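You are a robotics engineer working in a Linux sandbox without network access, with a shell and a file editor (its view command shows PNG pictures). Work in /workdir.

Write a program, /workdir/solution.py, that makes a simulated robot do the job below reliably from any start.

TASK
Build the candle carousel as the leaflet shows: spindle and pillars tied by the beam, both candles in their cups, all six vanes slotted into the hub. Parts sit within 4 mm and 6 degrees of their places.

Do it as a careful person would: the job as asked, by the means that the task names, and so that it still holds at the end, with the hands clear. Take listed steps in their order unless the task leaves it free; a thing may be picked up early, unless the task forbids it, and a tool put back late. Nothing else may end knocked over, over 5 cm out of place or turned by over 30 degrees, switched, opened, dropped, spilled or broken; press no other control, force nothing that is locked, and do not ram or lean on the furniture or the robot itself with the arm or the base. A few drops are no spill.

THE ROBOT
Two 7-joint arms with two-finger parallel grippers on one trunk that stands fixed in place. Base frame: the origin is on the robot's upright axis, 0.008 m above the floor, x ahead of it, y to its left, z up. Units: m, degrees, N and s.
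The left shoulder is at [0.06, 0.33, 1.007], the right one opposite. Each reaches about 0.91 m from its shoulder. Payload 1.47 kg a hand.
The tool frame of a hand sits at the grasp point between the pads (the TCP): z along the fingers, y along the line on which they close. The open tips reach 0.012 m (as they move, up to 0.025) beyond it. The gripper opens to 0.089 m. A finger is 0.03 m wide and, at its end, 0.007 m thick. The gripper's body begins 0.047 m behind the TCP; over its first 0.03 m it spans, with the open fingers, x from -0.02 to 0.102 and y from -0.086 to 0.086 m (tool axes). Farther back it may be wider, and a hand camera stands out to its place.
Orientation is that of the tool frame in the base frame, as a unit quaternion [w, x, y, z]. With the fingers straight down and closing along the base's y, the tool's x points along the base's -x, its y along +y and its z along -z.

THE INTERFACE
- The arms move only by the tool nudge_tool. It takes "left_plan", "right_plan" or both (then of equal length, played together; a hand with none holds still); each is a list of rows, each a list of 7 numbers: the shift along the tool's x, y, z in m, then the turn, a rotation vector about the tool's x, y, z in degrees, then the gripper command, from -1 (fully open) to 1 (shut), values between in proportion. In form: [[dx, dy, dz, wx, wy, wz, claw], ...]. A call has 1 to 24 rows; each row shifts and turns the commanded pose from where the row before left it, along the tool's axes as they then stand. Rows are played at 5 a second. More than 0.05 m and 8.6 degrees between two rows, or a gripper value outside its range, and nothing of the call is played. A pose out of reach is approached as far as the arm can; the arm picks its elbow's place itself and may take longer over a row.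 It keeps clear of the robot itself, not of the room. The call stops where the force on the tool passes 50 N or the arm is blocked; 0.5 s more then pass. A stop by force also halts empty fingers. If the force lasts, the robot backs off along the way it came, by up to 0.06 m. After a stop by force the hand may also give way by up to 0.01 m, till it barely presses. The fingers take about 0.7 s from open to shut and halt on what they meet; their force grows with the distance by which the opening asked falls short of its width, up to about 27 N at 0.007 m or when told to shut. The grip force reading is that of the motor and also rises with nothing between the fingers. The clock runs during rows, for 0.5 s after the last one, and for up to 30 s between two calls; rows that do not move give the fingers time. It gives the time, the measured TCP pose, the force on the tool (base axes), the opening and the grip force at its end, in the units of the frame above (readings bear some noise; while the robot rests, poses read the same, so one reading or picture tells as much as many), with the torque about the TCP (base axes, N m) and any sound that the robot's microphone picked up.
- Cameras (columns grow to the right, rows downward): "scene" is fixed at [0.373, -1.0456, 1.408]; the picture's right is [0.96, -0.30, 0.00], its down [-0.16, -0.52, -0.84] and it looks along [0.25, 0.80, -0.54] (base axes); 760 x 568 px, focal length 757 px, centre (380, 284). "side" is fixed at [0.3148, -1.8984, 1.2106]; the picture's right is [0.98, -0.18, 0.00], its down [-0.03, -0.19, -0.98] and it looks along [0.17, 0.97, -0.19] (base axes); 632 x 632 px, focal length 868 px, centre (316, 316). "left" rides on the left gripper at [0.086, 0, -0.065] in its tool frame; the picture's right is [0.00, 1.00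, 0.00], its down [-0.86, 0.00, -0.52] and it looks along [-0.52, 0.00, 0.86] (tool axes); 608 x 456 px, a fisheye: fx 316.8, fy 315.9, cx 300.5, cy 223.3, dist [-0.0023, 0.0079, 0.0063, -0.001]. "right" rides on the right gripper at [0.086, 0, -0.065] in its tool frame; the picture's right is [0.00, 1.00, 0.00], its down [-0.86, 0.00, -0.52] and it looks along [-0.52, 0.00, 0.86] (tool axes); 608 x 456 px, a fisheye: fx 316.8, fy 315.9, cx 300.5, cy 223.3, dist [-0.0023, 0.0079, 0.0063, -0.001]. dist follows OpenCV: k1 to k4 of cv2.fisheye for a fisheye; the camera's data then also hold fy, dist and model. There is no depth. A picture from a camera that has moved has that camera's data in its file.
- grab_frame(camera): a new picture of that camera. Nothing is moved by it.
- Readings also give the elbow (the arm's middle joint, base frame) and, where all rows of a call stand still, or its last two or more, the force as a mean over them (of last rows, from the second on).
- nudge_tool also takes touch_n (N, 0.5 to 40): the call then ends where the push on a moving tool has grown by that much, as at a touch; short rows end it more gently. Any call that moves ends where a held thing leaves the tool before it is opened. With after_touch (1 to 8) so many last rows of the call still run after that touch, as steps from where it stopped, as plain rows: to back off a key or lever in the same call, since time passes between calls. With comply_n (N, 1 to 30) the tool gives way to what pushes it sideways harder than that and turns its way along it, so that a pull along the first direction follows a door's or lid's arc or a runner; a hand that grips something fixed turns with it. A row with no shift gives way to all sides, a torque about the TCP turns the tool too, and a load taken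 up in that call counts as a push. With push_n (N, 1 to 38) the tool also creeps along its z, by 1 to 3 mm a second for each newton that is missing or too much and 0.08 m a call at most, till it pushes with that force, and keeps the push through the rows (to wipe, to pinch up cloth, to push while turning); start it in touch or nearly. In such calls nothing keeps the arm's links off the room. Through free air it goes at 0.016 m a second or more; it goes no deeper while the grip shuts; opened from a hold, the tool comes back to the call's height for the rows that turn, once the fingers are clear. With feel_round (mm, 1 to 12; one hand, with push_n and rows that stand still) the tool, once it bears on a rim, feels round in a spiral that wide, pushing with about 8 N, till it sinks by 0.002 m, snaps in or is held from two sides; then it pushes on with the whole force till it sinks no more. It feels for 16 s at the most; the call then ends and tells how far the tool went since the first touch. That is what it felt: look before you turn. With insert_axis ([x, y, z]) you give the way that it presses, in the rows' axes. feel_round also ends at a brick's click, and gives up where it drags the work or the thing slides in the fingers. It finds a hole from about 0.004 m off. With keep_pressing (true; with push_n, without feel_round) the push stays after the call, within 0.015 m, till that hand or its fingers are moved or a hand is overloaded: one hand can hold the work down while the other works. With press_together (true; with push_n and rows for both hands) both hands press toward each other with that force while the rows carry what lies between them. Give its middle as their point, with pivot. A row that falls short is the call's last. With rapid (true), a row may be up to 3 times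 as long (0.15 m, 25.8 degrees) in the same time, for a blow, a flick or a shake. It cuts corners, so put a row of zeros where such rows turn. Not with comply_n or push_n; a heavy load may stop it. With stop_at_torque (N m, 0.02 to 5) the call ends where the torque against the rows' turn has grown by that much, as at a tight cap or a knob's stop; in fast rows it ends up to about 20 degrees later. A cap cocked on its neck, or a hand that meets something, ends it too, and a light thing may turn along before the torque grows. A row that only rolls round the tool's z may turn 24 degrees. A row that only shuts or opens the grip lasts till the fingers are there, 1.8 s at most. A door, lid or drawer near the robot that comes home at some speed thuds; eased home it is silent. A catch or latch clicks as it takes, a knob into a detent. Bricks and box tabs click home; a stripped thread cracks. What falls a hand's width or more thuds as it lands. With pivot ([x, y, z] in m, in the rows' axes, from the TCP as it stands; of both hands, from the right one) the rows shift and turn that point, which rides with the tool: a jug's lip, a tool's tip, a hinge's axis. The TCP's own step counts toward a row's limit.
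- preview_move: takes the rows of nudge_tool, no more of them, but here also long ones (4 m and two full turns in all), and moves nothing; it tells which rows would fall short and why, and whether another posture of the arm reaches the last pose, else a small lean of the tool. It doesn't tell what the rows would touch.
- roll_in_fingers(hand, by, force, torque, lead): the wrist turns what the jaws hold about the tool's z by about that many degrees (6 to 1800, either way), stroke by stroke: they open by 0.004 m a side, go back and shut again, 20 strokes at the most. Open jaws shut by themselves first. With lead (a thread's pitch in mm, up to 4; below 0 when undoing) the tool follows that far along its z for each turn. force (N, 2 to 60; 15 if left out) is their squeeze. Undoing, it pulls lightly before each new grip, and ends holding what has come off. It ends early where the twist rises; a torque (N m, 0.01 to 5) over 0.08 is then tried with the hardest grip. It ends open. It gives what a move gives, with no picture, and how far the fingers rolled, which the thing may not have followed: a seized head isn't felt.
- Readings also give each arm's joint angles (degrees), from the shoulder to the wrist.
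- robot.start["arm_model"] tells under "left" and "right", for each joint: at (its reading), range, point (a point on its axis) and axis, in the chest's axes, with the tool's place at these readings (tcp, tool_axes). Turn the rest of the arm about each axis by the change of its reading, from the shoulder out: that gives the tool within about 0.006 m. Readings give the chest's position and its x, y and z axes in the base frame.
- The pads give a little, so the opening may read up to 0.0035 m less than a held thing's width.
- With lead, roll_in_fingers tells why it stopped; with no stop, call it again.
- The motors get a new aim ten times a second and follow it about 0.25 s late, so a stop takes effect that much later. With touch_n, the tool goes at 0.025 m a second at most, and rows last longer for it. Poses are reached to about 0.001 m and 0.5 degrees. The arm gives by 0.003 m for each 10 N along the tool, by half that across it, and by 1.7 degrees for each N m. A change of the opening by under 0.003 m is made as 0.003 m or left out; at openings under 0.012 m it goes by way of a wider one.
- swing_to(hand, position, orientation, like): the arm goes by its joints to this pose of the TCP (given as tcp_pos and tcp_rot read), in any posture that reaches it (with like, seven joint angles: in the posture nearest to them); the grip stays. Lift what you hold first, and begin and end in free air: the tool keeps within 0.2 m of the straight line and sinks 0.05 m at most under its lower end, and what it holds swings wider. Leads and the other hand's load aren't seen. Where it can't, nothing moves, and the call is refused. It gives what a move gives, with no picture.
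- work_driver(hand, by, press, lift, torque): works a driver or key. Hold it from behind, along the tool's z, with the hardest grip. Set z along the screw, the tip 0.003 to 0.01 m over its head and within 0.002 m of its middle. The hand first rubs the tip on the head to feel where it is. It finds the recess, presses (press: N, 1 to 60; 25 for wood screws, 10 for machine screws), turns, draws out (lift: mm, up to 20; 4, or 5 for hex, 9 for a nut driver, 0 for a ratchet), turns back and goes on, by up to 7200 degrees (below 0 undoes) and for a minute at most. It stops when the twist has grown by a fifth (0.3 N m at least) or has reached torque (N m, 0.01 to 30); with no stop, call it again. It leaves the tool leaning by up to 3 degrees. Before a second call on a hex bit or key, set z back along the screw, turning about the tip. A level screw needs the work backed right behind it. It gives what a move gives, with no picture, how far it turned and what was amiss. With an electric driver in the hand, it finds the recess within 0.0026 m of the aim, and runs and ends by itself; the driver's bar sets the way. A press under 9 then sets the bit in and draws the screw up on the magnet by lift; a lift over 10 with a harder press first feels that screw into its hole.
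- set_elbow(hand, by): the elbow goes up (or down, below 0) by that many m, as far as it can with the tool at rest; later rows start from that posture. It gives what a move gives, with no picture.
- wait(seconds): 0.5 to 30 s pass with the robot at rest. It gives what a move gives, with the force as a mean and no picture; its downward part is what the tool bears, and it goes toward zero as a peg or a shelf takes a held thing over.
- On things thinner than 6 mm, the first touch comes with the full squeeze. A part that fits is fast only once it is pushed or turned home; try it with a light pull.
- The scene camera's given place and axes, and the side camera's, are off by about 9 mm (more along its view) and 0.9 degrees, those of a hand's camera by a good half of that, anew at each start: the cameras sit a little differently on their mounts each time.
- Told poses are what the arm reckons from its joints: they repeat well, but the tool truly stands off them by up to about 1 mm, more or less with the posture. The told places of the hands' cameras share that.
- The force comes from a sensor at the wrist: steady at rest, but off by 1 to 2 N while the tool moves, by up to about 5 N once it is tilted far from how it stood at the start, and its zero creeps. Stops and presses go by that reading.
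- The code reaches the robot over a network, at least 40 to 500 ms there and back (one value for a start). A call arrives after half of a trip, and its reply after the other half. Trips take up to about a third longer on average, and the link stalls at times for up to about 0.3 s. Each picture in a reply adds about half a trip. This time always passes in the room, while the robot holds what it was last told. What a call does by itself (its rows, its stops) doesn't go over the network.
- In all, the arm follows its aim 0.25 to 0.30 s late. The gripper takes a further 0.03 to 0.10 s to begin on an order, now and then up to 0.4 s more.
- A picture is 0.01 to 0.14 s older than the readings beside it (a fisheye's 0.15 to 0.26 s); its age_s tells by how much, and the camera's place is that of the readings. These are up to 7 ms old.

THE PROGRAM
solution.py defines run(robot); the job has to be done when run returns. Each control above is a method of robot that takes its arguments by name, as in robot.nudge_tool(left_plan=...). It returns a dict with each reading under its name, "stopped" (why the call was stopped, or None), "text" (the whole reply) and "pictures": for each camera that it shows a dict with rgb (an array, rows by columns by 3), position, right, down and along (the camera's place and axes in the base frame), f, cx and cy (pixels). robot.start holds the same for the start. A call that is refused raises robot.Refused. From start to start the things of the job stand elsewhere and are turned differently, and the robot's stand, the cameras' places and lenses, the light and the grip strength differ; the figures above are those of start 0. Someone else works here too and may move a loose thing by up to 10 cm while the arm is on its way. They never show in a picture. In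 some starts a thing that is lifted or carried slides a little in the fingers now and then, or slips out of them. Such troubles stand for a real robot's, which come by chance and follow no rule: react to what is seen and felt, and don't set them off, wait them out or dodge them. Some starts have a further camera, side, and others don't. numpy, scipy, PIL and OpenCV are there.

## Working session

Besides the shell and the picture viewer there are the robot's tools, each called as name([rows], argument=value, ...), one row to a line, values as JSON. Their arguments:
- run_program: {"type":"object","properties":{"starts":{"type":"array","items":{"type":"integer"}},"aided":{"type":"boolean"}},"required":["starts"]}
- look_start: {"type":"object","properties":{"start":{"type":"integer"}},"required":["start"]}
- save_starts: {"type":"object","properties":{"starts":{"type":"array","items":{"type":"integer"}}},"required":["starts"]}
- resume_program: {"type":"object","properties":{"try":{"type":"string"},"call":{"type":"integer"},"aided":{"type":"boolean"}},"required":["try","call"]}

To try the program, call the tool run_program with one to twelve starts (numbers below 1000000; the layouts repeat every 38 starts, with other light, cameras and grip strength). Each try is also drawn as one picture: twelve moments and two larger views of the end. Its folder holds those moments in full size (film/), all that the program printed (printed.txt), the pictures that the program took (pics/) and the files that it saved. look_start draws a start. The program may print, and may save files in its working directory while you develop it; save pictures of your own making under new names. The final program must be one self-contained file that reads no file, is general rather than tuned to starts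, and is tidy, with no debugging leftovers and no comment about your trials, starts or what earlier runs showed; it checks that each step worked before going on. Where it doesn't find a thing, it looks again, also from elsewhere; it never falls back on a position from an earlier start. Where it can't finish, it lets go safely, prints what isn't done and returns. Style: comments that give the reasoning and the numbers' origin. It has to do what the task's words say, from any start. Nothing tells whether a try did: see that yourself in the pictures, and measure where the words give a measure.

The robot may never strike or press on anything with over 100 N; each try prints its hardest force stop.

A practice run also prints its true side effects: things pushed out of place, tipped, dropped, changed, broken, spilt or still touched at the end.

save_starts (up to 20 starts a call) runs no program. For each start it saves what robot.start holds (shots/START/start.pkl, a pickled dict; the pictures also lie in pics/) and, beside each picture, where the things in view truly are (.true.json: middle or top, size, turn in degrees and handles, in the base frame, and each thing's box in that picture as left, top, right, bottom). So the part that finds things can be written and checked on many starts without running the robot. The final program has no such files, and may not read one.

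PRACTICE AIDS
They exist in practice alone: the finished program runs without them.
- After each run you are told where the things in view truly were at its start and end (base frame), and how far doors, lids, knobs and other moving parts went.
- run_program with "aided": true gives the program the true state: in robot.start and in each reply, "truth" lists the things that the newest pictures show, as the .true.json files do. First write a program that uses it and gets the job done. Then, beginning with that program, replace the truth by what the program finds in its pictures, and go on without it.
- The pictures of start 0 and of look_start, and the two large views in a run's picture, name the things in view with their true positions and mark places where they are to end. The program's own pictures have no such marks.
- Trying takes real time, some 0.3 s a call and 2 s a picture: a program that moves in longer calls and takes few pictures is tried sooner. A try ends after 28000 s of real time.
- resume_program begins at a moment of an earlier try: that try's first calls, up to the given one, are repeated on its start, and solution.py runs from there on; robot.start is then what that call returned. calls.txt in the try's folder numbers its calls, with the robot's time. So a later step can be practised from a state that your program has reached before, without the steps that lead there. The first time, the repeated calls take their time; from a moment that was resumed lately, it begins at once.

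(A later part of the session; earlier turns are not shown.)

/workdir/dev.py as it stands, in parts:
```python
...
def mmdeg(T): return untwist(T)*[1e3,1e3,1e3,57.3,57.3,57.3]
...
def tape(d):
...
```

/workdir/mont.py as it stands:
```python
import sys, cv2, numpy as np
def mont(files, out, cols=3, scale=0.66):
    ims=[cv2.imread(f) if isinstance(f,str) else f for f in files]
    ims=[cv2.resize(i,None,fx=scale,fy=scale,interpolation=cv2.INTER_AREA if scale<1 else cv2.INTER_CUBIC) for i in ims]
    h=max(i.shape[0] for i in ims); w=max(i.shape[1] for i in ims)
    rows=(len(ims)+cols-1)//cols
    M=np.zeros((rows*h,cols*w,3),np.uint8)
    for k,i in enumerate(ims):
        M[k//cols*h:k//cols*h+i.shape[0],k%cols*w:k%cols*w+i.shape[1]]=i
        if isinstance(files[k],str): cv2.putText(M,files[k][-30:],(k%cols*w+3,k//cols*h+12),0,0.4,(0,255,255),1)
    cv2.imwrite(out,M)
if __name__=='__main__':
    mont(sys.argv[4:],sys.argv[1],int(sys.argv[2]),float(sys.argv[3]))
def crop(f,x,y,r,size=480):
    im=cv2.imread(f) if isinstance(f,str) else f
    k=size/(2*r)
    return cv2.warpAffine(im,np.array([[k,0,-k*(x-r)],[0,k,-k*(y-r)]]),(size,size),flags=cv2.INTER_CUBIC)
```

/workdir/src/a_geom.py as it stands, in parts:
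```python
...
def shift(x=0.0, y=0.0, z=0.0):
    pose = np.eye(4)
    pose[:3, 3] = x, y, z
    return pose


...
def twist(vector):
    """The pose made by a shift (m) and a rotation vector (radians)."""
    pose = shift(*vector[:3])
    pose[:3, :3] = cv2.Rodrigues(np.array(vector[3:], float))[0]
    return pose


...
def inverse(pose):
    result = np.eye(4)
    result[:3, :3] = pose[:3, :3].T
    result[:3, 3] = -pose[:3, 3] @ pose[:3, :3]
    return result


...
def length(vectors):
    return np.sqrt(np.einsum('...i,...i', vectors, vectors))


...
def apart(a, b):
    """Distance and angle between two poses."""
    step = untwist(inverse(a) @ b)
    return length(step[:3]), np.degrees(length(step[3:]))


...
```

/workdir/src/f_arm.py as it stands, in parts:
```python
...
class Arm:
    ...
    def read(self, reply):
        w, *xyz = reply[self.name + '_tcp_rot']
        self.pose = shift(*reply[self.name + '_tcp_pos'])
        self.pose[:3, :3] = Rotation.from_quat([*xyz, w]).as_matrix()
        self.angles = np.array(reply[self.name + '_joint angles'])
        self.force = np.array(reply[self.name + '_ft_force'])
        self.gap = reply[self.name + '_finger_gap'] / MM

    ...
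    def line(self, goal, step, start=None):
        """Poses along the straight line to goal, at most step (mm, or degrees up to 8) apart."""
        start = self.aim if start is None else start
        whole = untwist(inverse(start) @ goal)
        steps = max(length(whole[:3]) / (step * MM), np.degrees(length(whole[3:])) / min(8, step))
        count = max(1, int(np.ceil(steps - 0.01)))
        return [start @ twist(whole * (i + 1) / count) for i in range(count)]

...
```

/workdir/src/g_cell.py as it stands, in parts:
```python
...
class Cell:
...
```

```bash
cd /workdir && f(){ grep -vE '^\[[0-9]+ [0-9]+s\] (leaflet|block|rail|spindle|pillar|beam|hub|candle|vane|FOUND|lifted|base) |^ |^Trace|^$|^<' runs/$1/log.txt | cut -c1-150; }; f 012_start0 | head -18; echo; f 012_start3 | tail -22 | head -11; echo; f 012_start8 | grep -v 'measured \[' | sed -n 10,32p; echo; f 012_start11 | grep -v 'measured \[' | tail -29 | head -17
```

```text
[24 39s] PLAN spindle left 0.0 30 [ 3. 54. -0. 66. -3. 30.  5.] 21 [ 41.  32.  -0. 102.  -1.  17.   2.]
[28 64s] pre-grasp spindle 0.94 86 [-0.31 -0.36 -0.28 -0.   -0.    0.36]
[31 70s] gap 13.0 [ 0.  -1.4  1.4] [-0.01 -0.31 -0.62  0.11  0.16 -0.16]
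[34 78s] watch 3.27 [   0.   -199.24   17.43] [ -7.  31.   0. 109.  60.  67.  45.]
[38 82s]   measured spindle 0.77 160 [0.06 0.17 0.24 1.17 1.15 2.03] [0.07 0.04 0.12 0.02 0.07 0.58]
[38 82s]   measured base 0.77 414 [-0.12 -0.55 -0.01  0.01 -0.   -0.14] [0.33 0.33 0.05 0.01 0.01 0.07]
[38 82s]   measured [ 0.34 -0.22 -0.23 -0.29  0.2  -0.04] [0.29 0.35 0.19 0.06 0.04 0.07]
[38 82s]   measured [-0.74  0.17  0.4  -0.21  0.32  0.07] [0.2  0.33 0.27 0.06 0.03 0.05]
[38 82s] correction [ 0.11 -1.25 -0.9  -1.17 -1.12 -1.98]
[42 86s]   measured spindle 0.65 159 [-0.84  0.56  1.17  1.4   1.2   4.48] [0.08 0.06 0.12 0.03 0.06 1.17]
[42 86s]   measured base 0.76 413 [-0.1  -0.2  -0.01  0.01 -0.   -0.09] [0.33 0.33 0.05 0.01 0.01 0.07]
[42 86s]   measured [ 0.75 -0.1  -0.11 -0.23  0.15 -0.05] [0.29 0.35 0.2  0.06 0.05 0.07]
[42 86s]   measured [-0.61  0.39  0.31 -0.19  0.33  0.09] [0.2  0.33 0.27 0.06 0.03 0.05]
[42 86s] correction [ 0.59 -0.5  -1.89 -1.28 -1.36 -4.87]
[46 90s]   measured spindle 0.55 161 [-0.83  1.31  1.39  1.95  1.66  1.11] [0.06 0.07 0.13 0.04 0.06 1.46]
[46 90s]   measured base 0.79 402 [-0.04 -0.09 -0.01  0.   -0.    0.08] [0.33 0.33 0.05 0.01 0.01 0.07]
[46 90s]   measured [ 0.8  -0.1  -0.19 -0.23  0.1  -0.01] [0.29 0.34 0.21 0.06 0.05 0.07]
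[46 90s]   measured [-0.59  0.43  0.14 -0.17  0.25  0.03] [0.2  0.34 0.27 0.06 0.03 0.05]

[72 141s]   measured pillar 0.75 119 [-0.13 -0.76 -0.02 -0.19 -0.04  2.28] [0.11 0.18 0.09 0.07 0.04 1.33]
[72 141s]   measured base 0.87 228 [ 0.04  0.26  0.   -0.    0.   -0.24] [0.33 0.33 0.05 0.01 0.01 0.08]
[72 141s]   measured [ 0.01  0.63  0.24 -0.07  0.15  0.01] [0.27 0.25 0.3  0.05 0.06 0.04]
[72 141s]   measured [-0.1   0.32 -0.07  0.17 -0.06  0.14] [0.17 0.36 0.31 0.08 0.05 0.06]
[72 141s] correction [-0.18  0.37  0.17 -0.22 -0.06 -2.74]
[76 144s]   measured pillar 0.80 116 [-0.1   0.32  0.17  0.13 -0.    1.96] [0.1  0.16 0.1  0.06 0.04 1.31]
[76 144s]   measured base 0.87 220 [-0.03  0.09  0.01 -0.    0.    0.01] [0.33 0.33 0.05 0.01 0.01 0.08]
[76 144s]   measured [ 0.19  0.63  0.14 -0.01  0.08  0.06] [0.27 0.25 0.3  0.05 0.06 0.04]
[76 144s]   measured [-0.25  0.21  0.    0.11 -0.05  0.05] [0.17 0.36 0.31 0.08 0.05 0.06]
[76 144s] correction [-0.49 -0.19 -0.42  0.17  0.08 -1.94]
[80 147s]   measured pillar 0.88 116 [ 0.01  0.44 -0.16  0.15  0.04  1.5 ] [0.11 0.17 0.09 0.06 0.04 1.26]

[46 92s] PLACED spindle 0.84 168 [-0.34 -0.33 21.32] [-0.09  0.  ] -45.2
[47 96s] PLAN pillar right 0.12 50 [ 48.  64.  -1.  59. -20.   7.  23.] 1 [ 42.  17.   3. 145.  16. -33.  -7.]
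[53 108s] pre-grasp pillar 0.79 58 [-0.67 -0.04  0.16  0.01  0.01 -0.87]
[56 114s] gap 13.6 [-0.6 -0.3  0.6] [ 0.57 -0.1  -0.07  0.07 -0.02 -0.07]
[62 127s] watch 3.78 [-99.62 172.55  17.43] [  3.  17.   1. 139.  88.  62.  78.]
[66 132s]   measured pillar 0.75 101 [ 0.24 -3.27  0.2  -1.14  0.09  2.65] [0.15 1.04 0.07 0.39 0.06 1.48]
[66 132s]   measured base 0.72 300 [ 0.11  0.26 -0.   -0.    0.   -0.  ] [0.33 0.34 0.05 0.01 0.01 0.09]
[66 132s] correction [ 0.16  3.49  0.1   1.17 -0.07 -2.76]
[70 136s]   measured pillar 0.72 94 [ -0.95 -12.09   0.7   -4.56   0.36  -0.02] [0.1  0.45 0.08 0.17 0.04 1.47]
[70 136s]   measured base 0.72 298 [ 0.01  0.06 -0.   -0.    0.    0.12] [0.33 0.34 0.05 0.01 0.01 0.09]
[70 136s] correction [ 1.34 11.29  0.47  4.68 -0.56  0.4 ]
[74 139s]   measured pillar 0.72 98 [ 0.18  1.17  0.03  0.45 -0.07  0.35] [0.09 0.49 0.08 0.18 0.04 1.47]
[74 139s]   measured base 0.68 299 [-0.03  0.11 -0.   -0.    0.   -0.11] [0.33 0.34 0.05 0.01 0.01 0.09]
[74 139s] correction [-0.44 -0.87 -0.34 -0.63  0.08 -0.38]
[76 144s] right STOP stopped in row 8 (right hand): the force on the tool changed by as much as was asked; the commanded pose now lies on the row's li
[76 144s] peck [0. 0. 0.] left 11.4 of 13.000000000000002 [0.38 0.8 ] [-0.1  0.2  0.7]
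[78 148s] right STOP stopped in row 8 (right hand): the force on the tool changed by as much as was asked; the commanded pose now lies on the row's li
[78 148s] peck [0.6 0.  0. ] left 12.4 of 13.000000000000002 [0.68 0.5 ] [-0.6  0.   0.9]
[80 151s] right STOP stopped in row 8 (right hand): the force on the tool changed by as much as was asked; the commanded pose now lies on the row's li
[80 151s] peck [-0.6  0.   0. ] left 11.9 of 13.000000000000002 [0.08 0.6 ] [ 0.4 -0.1 -0.3]
[82 156s] right STOP stopped in row 14 (right hand): the force on the tool changed by as much as was asked; the commanded pose now lies on the row's l
[82 156s] peck [0.  0.6 0. ] left 0.1 of 13.000000000000002 [0.18 0.6 ] [0.1 0.5 0.4]
[87 160s] PLACED pillar 0.11 156 [-67.92   0.28  23.49] [ 1.72 -2.39] 15.0

[248 462s] correction [ 0.79 -0.6  -0.06 -0.12  0.05  0.01]
[250 467s] right STOP stopped in row 7 (right hand): the force on the tool changed by as much as was asked; the commanded pose now lies on the row's l
[250 467s] peck [0. 0. 0.] left 12.7 of 12.0 [0.71 0.33] [-0.3 -0.1  0.6]
[252 471s] right STOP stopped in row 7 (right hand): the force on the tool changed by as much as was asked; the commanded pose now lies on the row's l
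[252 471s] peck [0.6 0.  0. ] left 12.7 of 12.0 [0.61 0.23] [ 0.2 -0.2  0.7]
[254 474s] right STOP stopped in row 7 (right hand): the force on the tool changed by as much as was asked; the commanded pose now lies on the row's l
[254 474s] peck [-0.6  0.   0. ] left 12.5 of 12.0 [0.41 0.53] [0.  0.5 0.8]
[256 477s] right STOP stopped in row 7 (right hand): the force on the tool changed by as much as was asked; the commanded pose now lies on the row's l
[256 477s] peck [0.  0.6 0. ] left 12.6 of 12.0 [0.21 0.23] [0.  0.  0.6]
[258 481s] right STOP stopped in row 7 (right hand): the force on the tool changed by as much as was asked; the commanded pose now lies on the row's l
[258 481s] peck [-0.  -0.6  0. ] left 12.8 of 12.0 [0.81 0.03] [ 0.3 -0.2  0.7]
[262 484s]   measured beam 0.83 111 [-0.11 -0.01 -0.24 -0.12  0.16  0.04] [0.05 0.05 0.07 0.24 0.04 0.03]
[262 484s]   measured base 0.80 273 [-0.03  0.22 -0.01 -0.    0.   -0.05] [0.18 0.21 0.05 0.01 0.01 0.08]
[262 484s]   measured spindle 0.89 116 [-0.01 -0.1  -0.03  0.09 -0.08  0.  ] [0.21 0.18 0.16 0.1  0.22 0.01]
[262 484s]   measured pillar 0.95 98 [ 0.09 -0.07 -0.37  0.32  0.15 -0.  ] [0.23 0.24 0.16 0.21 0.17 0.01]
[262 484s]   measured pillar 0.92 100 [-0.05 -0.   -0.   -0.01 -0.08 -0.  ] [0.24 0.21 0.17 0.15 0.2  0.01]
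[262 484s] correction [ 0.05  0.57  0.12  0.27 -0.54 -0.11]
```

```bash
cd /workdir && cat > sn.py <<'E'
import sys,cv2,numpy as np
ims=[]
for a in sys.argv[1:]:
    r,s,n=a.split(':'); im=cv2.imread(f'runs/{int(r):03d}_start{s}/snap{int(n):03d}.jpg')
    if im.shape[1]<2500: im=np.hstack([im,im*0])
    ims.append(cv2.resize(im,(1700,638),interpolation=cv2.INTER_AREA))
cv2.imwrite('v/a.png',np.vstack(ims))
E
python sn.py 12:0:38 12:8:66 12:11:262
```

```text
(no output)
```

View /workdir/v/a.png

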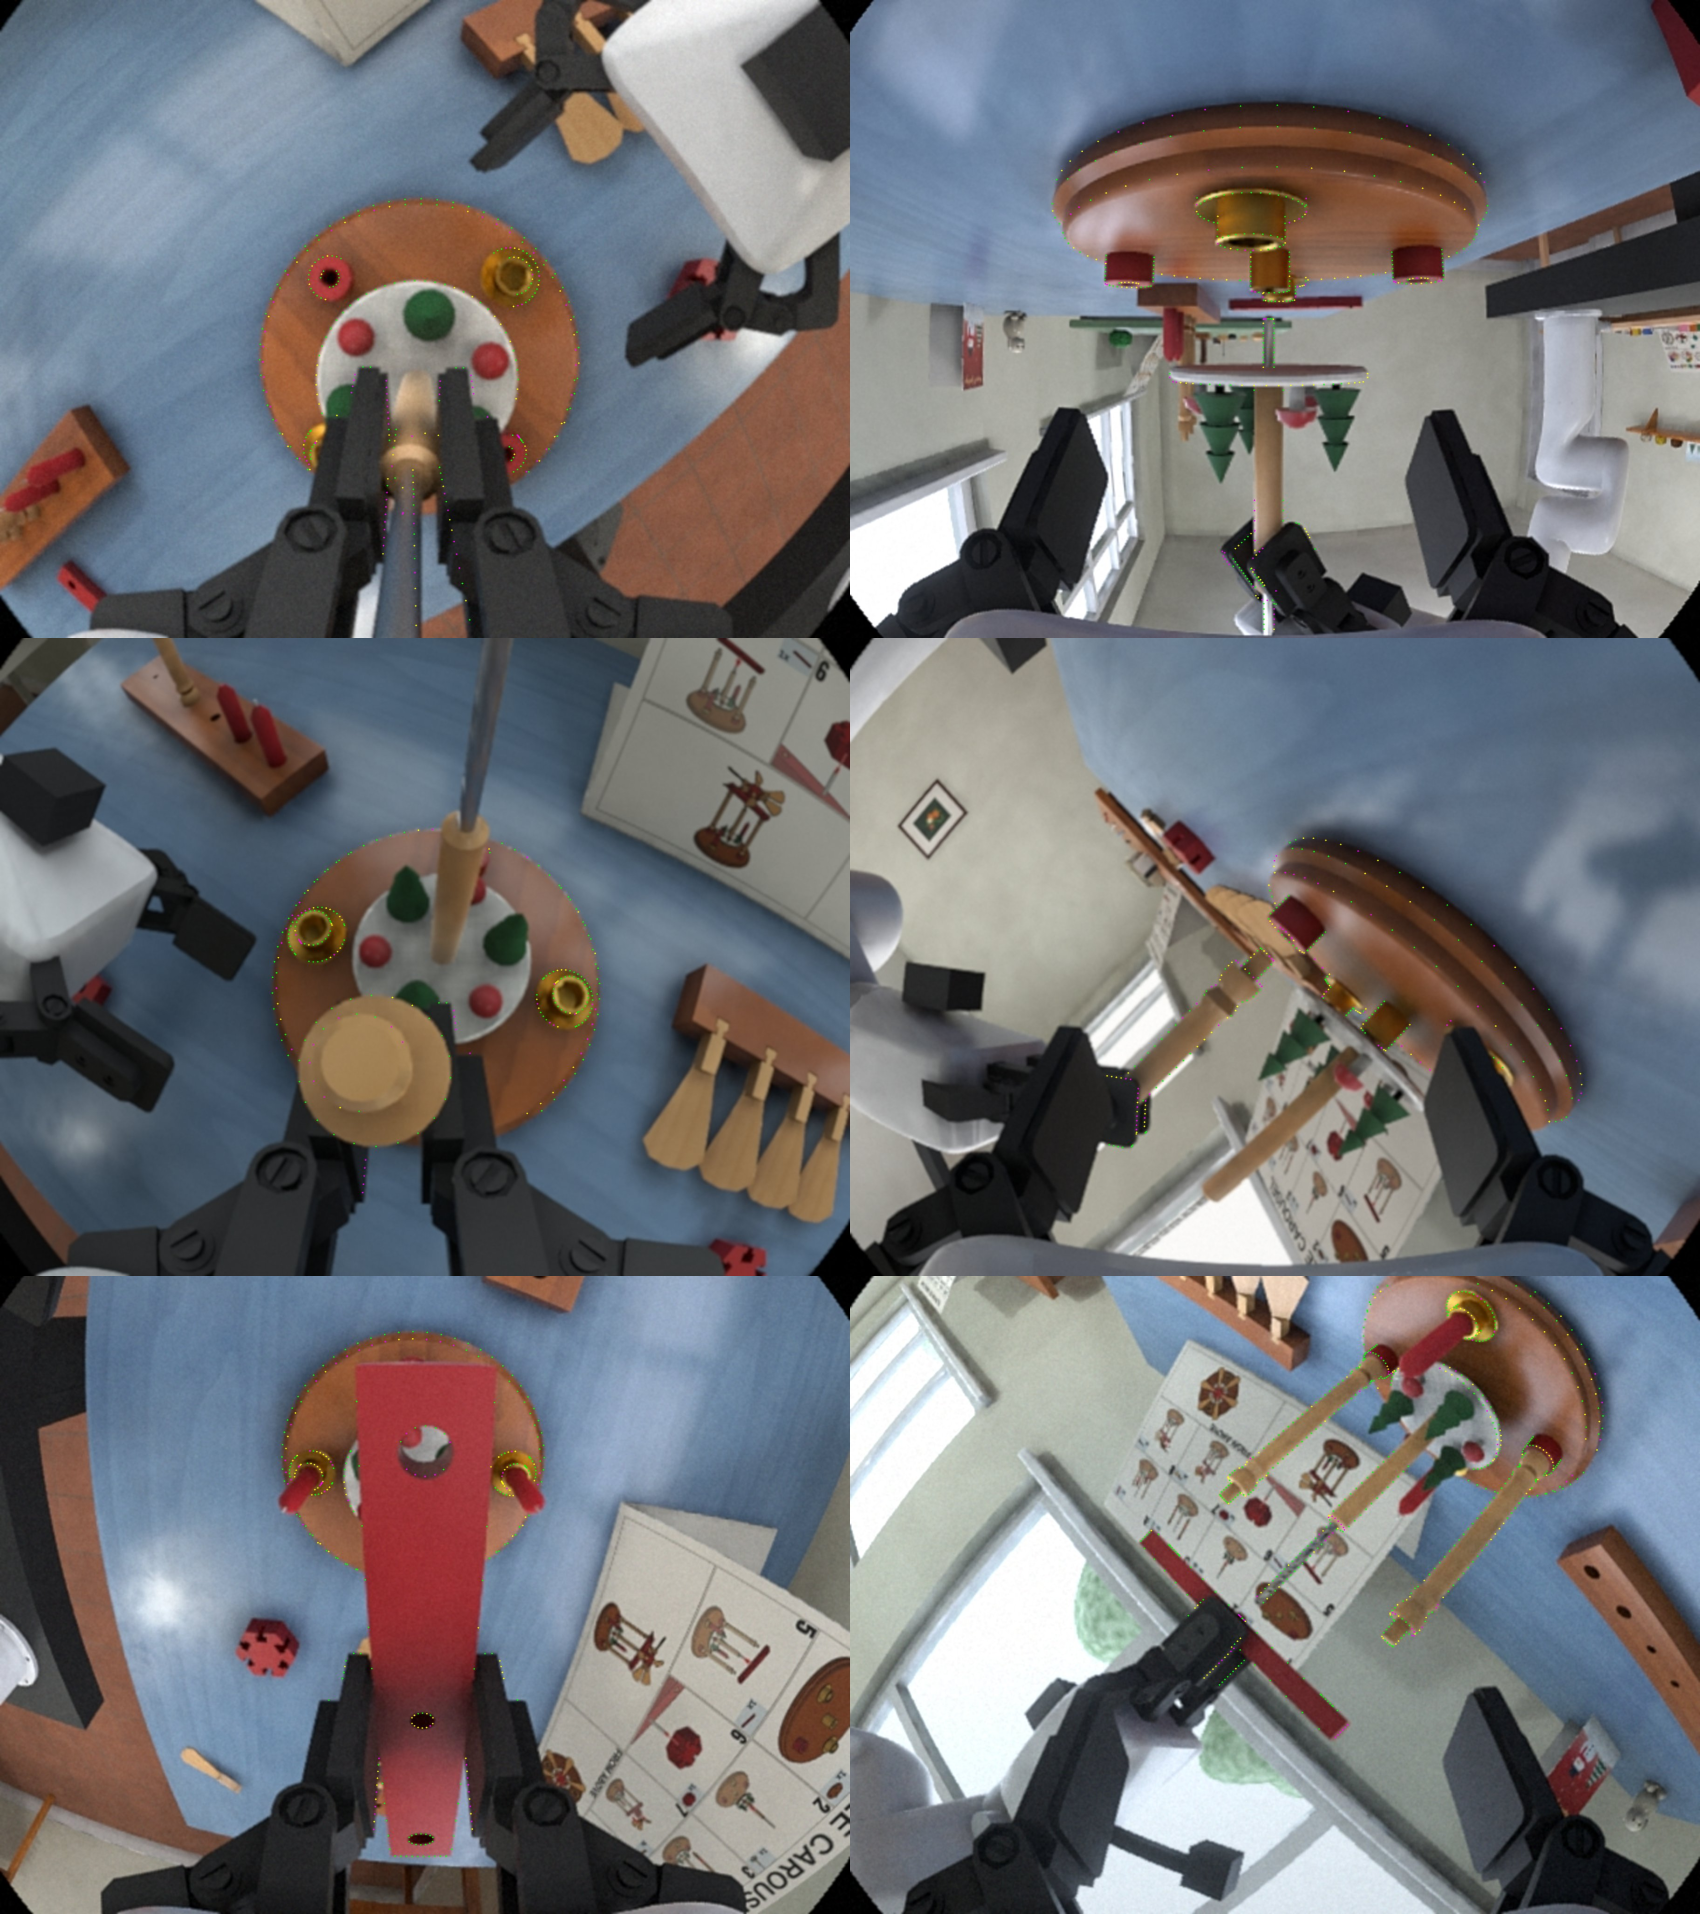

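```bash
cd /workdir && cat > t11.py <<'E'
import dev
from dev import *
d,name,a,b=sys.argv[1],sys.argv[2],int(sys.argv[3]),int(sys.argv[4])
st,calls=tape(d); C=Cell(types.SimpleNamespace(start=st)); arm=C.arms[name=='right']; cmd=arm.pose
for i,(n,k,rep) in enumerate(calls):
    if not isinstance(rep,dict) or 'left_tcp_pos' not in rep: continue
    old=arm.pose; arm.read(rep); mine=False
    if n=='swing_to' and k['hand']==name:
        cmd=shift(*k['position']); w,*v=k['orientation']; cmd[:3,:3]=Rotation.from_quat([*v,w]).as_matrix(); mine=True
    if n=='nudge_tool' and name+'_plan' in k:
        way=[cmd]; mine=True
        for r in k[name+'_plan']:
            nx=cmd@twist(np.r_[r[:3],np.radians(r[3:6])]); way+=arm.line(nx,.2,cmd); cmd=nx
        if rep['stopped']: cmd=min(way,key=lambda p:length((p-arm.pose)[:3,3]))
    if a<=i+1<=b and (mine or apart(old,arm.pose)[0]>1e-5): print(i+1,n,'mine' if mine else '', 'STOP' if rep['stopped'] else '',(arm.pose-old)[:3,3]*1e3,'err',(arm.pose-cmd)[:3,3]*1e3,mmdeg(inverse(cmd)@arm.pose)[3:])
E
python t11.py runs/012_start11 right 228 262; python t11.py runs/012_start8 right 57 82
```

```text
228 nudge_tool mine STOP [ 0.5  0.2 -5.8] err [ 0.08 -0.08  0.06] [ 0.14  0.13 -0.11]
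229 nudge_tool mine  [ 0.  -1.5  6.2] err [ 0.07 -0.36  0.26] [ 0.14  0.13 -0.11]
230 nudge_tool mine STOP [ 0.5  0.6 -5.9] err [ 0.59  0.23 -0.04] [ 0.14  0.13 -0.11]
231 nudge_tool mine  [-0.6  1.1 11.6] err [-0.06  0.73 -0.44] [ 0.14  0.13 -0.11]
235 nudge_tool mine  [ 1.4 -2.  -6.6] err [-0.12 -0.3  -0.63] [0.31 0.16 0.14]
236 nudge_tool mine STOP [ 0.6  0.5 -5.2] err [ 0.48  0.2  -0.03] [0.31 0.16 0.14]
237 nudge_tool mine  [-0.3 -0.2  4.9] err [-0.42  0.01 -0.63] [0.31 0.16 0.14]
238 nudge_tool mine STOP [ 0.9  0.5 -4.8] err [ 0.48  0.5  -0.03] [0.31 0.16 0.14]
239 nudge_tool mine  [-2.  -0.4  4.9] err [-0.31  0.1  -0.63] [0.31 0.16 0.14]
240 nudge_tool mine STOP [ 0.7 -0.1 -4.8] err [ 0.39  0.   -0.03] [0.31 0.16 0.14]
241 nudge_tool mine  [0.3 0.8 5.3] err [ 0.08  0.2  -0.24] [0.31 0.16 0.14]
242 nudge_tool mine STOP [-0.1 -0.6 -5.2] err [-0.02 -0.41 -0.04] [0.31 0.16 0.14]
243 nudge_tool mine  [ 0.7 -0.8  4.3] err [ 0.69  0.01 -0.73] [0.31 0.16 0.14]
244 nudge_tool mine STOP [ 0.3 -0.1 -4.5] err [ 0.99 -0.09 -0.03] [0.31 0.16 0.14]
245 nudge_tool mine  [-1.2  0.7 11.1] err [-0.22  0.01 -0.43] [0.31 0.16 0.14]
246 wait   [0.  0.  0.3] err [-0.22  0.01 -0.13] [0.31 0.16 0.14]
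249 nudge_tool mine  [ 0.7  1.1 -6. ] err [ 0.02  0.22 -0.04] [ 0.15 -0.3   0.22]
250 nudge_tool mine STOP [ 0.5  0.2 -5.3] err [0.51 0.42 0.06] [ 0.15 -0.3   0.22]
251 nudge_tool mine  [-0.1 -0.2  4.9] err [-0.19  0.22 -0.54] [ 0.15 -0.3   0.22]
252 nudge_tool mine STOP [ 0.6  0.1 -4.9] err [ 0.4   0.32 -0.04] [ 0.14 -0.14  0.22]
253 nudge_tool mine  [-2.   0.1  5. ] err [-0.37  0.42 -0.53] [ 0.15 -0.3   0.22]
254 nudge_tool mine STOP [ 0.6  0.2 -5.2] err [0.22 0.62 0.07] [ 0.14 -0.14  0.22]
255 nudge_tool mine  [-0.2 -0.3  5.1] err [-0.58 -0.29 -0.34] [ 0.15 -0.3   0.22]
256 nudge_tool mine STOP [ 0.6  0.6 -5. ] err [0.01 0.31 0.06] [ 0.15 -0.3   0.22]
257 nudge_tool mine  [ 0.4 -1.7  5.4] err [ 0.42 -0.17 -0.04] [ 0.15 -0.3   0.22]
258 nudge_tool mine STOP [ 0.2  0.3 -5.2] err [ 0.61  0.13 -0.04] [ 0.14 -0.14  0.22]
259 nudge_tool mine  [-0.7  0.6 10.9] err [-0.07  0.12 -0.14] [ 0.15 -0.3   0.22]
260 wait   [0.  0.  0.1] err [-0.07  0.12 -0.04] [ 0.14 -0.14  0.22]
57 nudge_tool mine  [-0.1 -0.3 42.1] err [ 0.05 -0.04  0.57] [ 0.25 -0.1  -0.1 ]
58 swing_to mine  [-0.5  0.  48. ] err [-0.5   0.   -1.21] [-0.1  -0.04 -0.04]
59 swing_to mine  [-135.2 -291.1    0.9] err [ 0.39  0.27 -0.31] [ 0.23  0.06 -0.09]
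60 swing_to mine  [  0.   -0.6 -29.9] err [ 0.39 -0.33 -0.21] [ 0.13  0.03 -0.14]
61 nudge_tool mine  [ -0.1   0.3 -25. ] err [ 0.25 -0.05 -0.23] [ 0.13  0.03 -0.14]
62 nudge_tool   [0.1 0.1 0.4] err [0.35 0.05 0.17] [ 0.13  0.03 -0.14]
67 nudge_tool mine  [-1.8  2.  -0.8] err [-0.44  0.71 -0.7 ] [-0.09 -0.14  0.05]
68 wait   [0.1 0.  0.4] err [-0.34  0.71 -0.3 ] [-0.09 -0.14  0.05]
71 nudge_tool mine  [-0.8  1.9  1. ] err [0.06 0.41 0.47] [-0.08 -0.1   0.14]
72 wait   [-0.1 -0.1 -0.3] err [-0.04  0.31  0.17] [-0.04 -0.12  0.04]
75 nudge_tool mine  [-0.1  0.2 -6.4] err [0.26 0.36 0.18] [0.44 0.17 0.01]
76 nudge_tool mine STOP [-0.2  0.7 -7.6] err [ 0.02  1.   -0.11] [0.44 0.17 0.01]
77 nudge_tool mine  [ 1.4 -0.5  8.1] err [0.84 0.47 0.48] [-0.25 -0.09  0.25]
78 nudge_tool mine STOP [-0.5  0.2 -7.1] err [ 0.34  0.74 -0.12] [-0.2  -0.1   0.15]
79 nudge_tool mine  [-1.7 -0.7  6.7] err [-0.17  0.07  0.06] [-0.2  -0.1   0.15]
80 nudge_tool mine STOP [-0.1  0.8 -7.2] err [-0.26  0.82 -0.08] [-0.25 -0.09  0.25]
81 nudge_tool mine  [1.3 0.4 6.9] err [ 0.41  0.64 -0.19] [-0.2  -0.1   0.15]
82 nudge_tool mine STOP [ -0.6   0.2 -18.7] err [-0.22  0.79  0.07] [-0.2  -0.1   0.15]
```

```bash
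cd /workdir && cat > t12.py <<'E'
import dev
from dev import *
out=[]
for d in sys.argv[1:]:
  st,calls=tape(d); C=Cell(types.SimpleNamespace(start=st))
  for arm in C.arms:
    cmd=arm.pose; name=arm.name; prev=None
    for i,(n,k,rep) in enumerate(calls):
        if not isinstance(rep,dict) or 'left_tcp_pos' not in rep: continue
        old=arm.pose; arm.read(rep)
        if n=='swing_to' and k['hand']==name:
            cmd=shift(*k['position']); w,*v=k['orientation']; cmd[:3,:3]=Rotation.from_quat([*v,w]).as_matrix(); prev=(arm.pose-cmd)[:3,3]*1e3
        if n=='nudge_tool' and name+'_plan' in k:
            c0=cmd
            for r in k[name+'_plan']: cmd=cmd@twist(np.r_[r[:3],np.radians(r[3:6])])
            mv=(cmd-c0)[:3,3]
            if prev is not None and not rep['stopped'] and length(mv[:2])<.001 and abs(mv[2])>.02: out.append(np.r_[prev,(arm.pose-cmd)[:3,3]*1e3])
            prev=None
o=np.array(out); print(len(o),o.std(0)); print(np.corrcoef(o[:,:2].ravel(),o[:,3:5].ravel())[0,1]); print(o[:12])
E
python t12.py runs/01[012]_start*
```

```text
30 [0.47 0.47 0.37 0.23 0.24 0.32]
-0.09128093629742998
[[-0.47 -0.06 -0.3   0.11 -0.07 -0.06]
 [ 0.02 -0.29  0.12  0.48 -0.26  0.11]
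 [ 0.08 -0.32 -0.43 -0.05  0.14 -0.09]
 [ 0.16  0.1  -0.17  0.04 -0.07 -0.62]
 [ 0.75  0.14  0.23  0.25 -0.1  -0.56]
 [-0.21 -0.24 -0.12  0.26 -0.16 -0.26]
 [-0.17 -0.13  0.57 -0.1  -0.14  0.71]
 [-0.18 -0.19  0.6   0.6   0.41  0.34]
 [ 1.3   0.35  0.61 -0.51 -0.78  0.15]
 [-0.23 -0.3  -0.81  0.37  0.56  0.09]
 [ 0.43 -0.14  0.69  0.11 -0.2   0.67]
 [ 0.58 -0.4   0.48  0.24 -0.01  0.49]]
```

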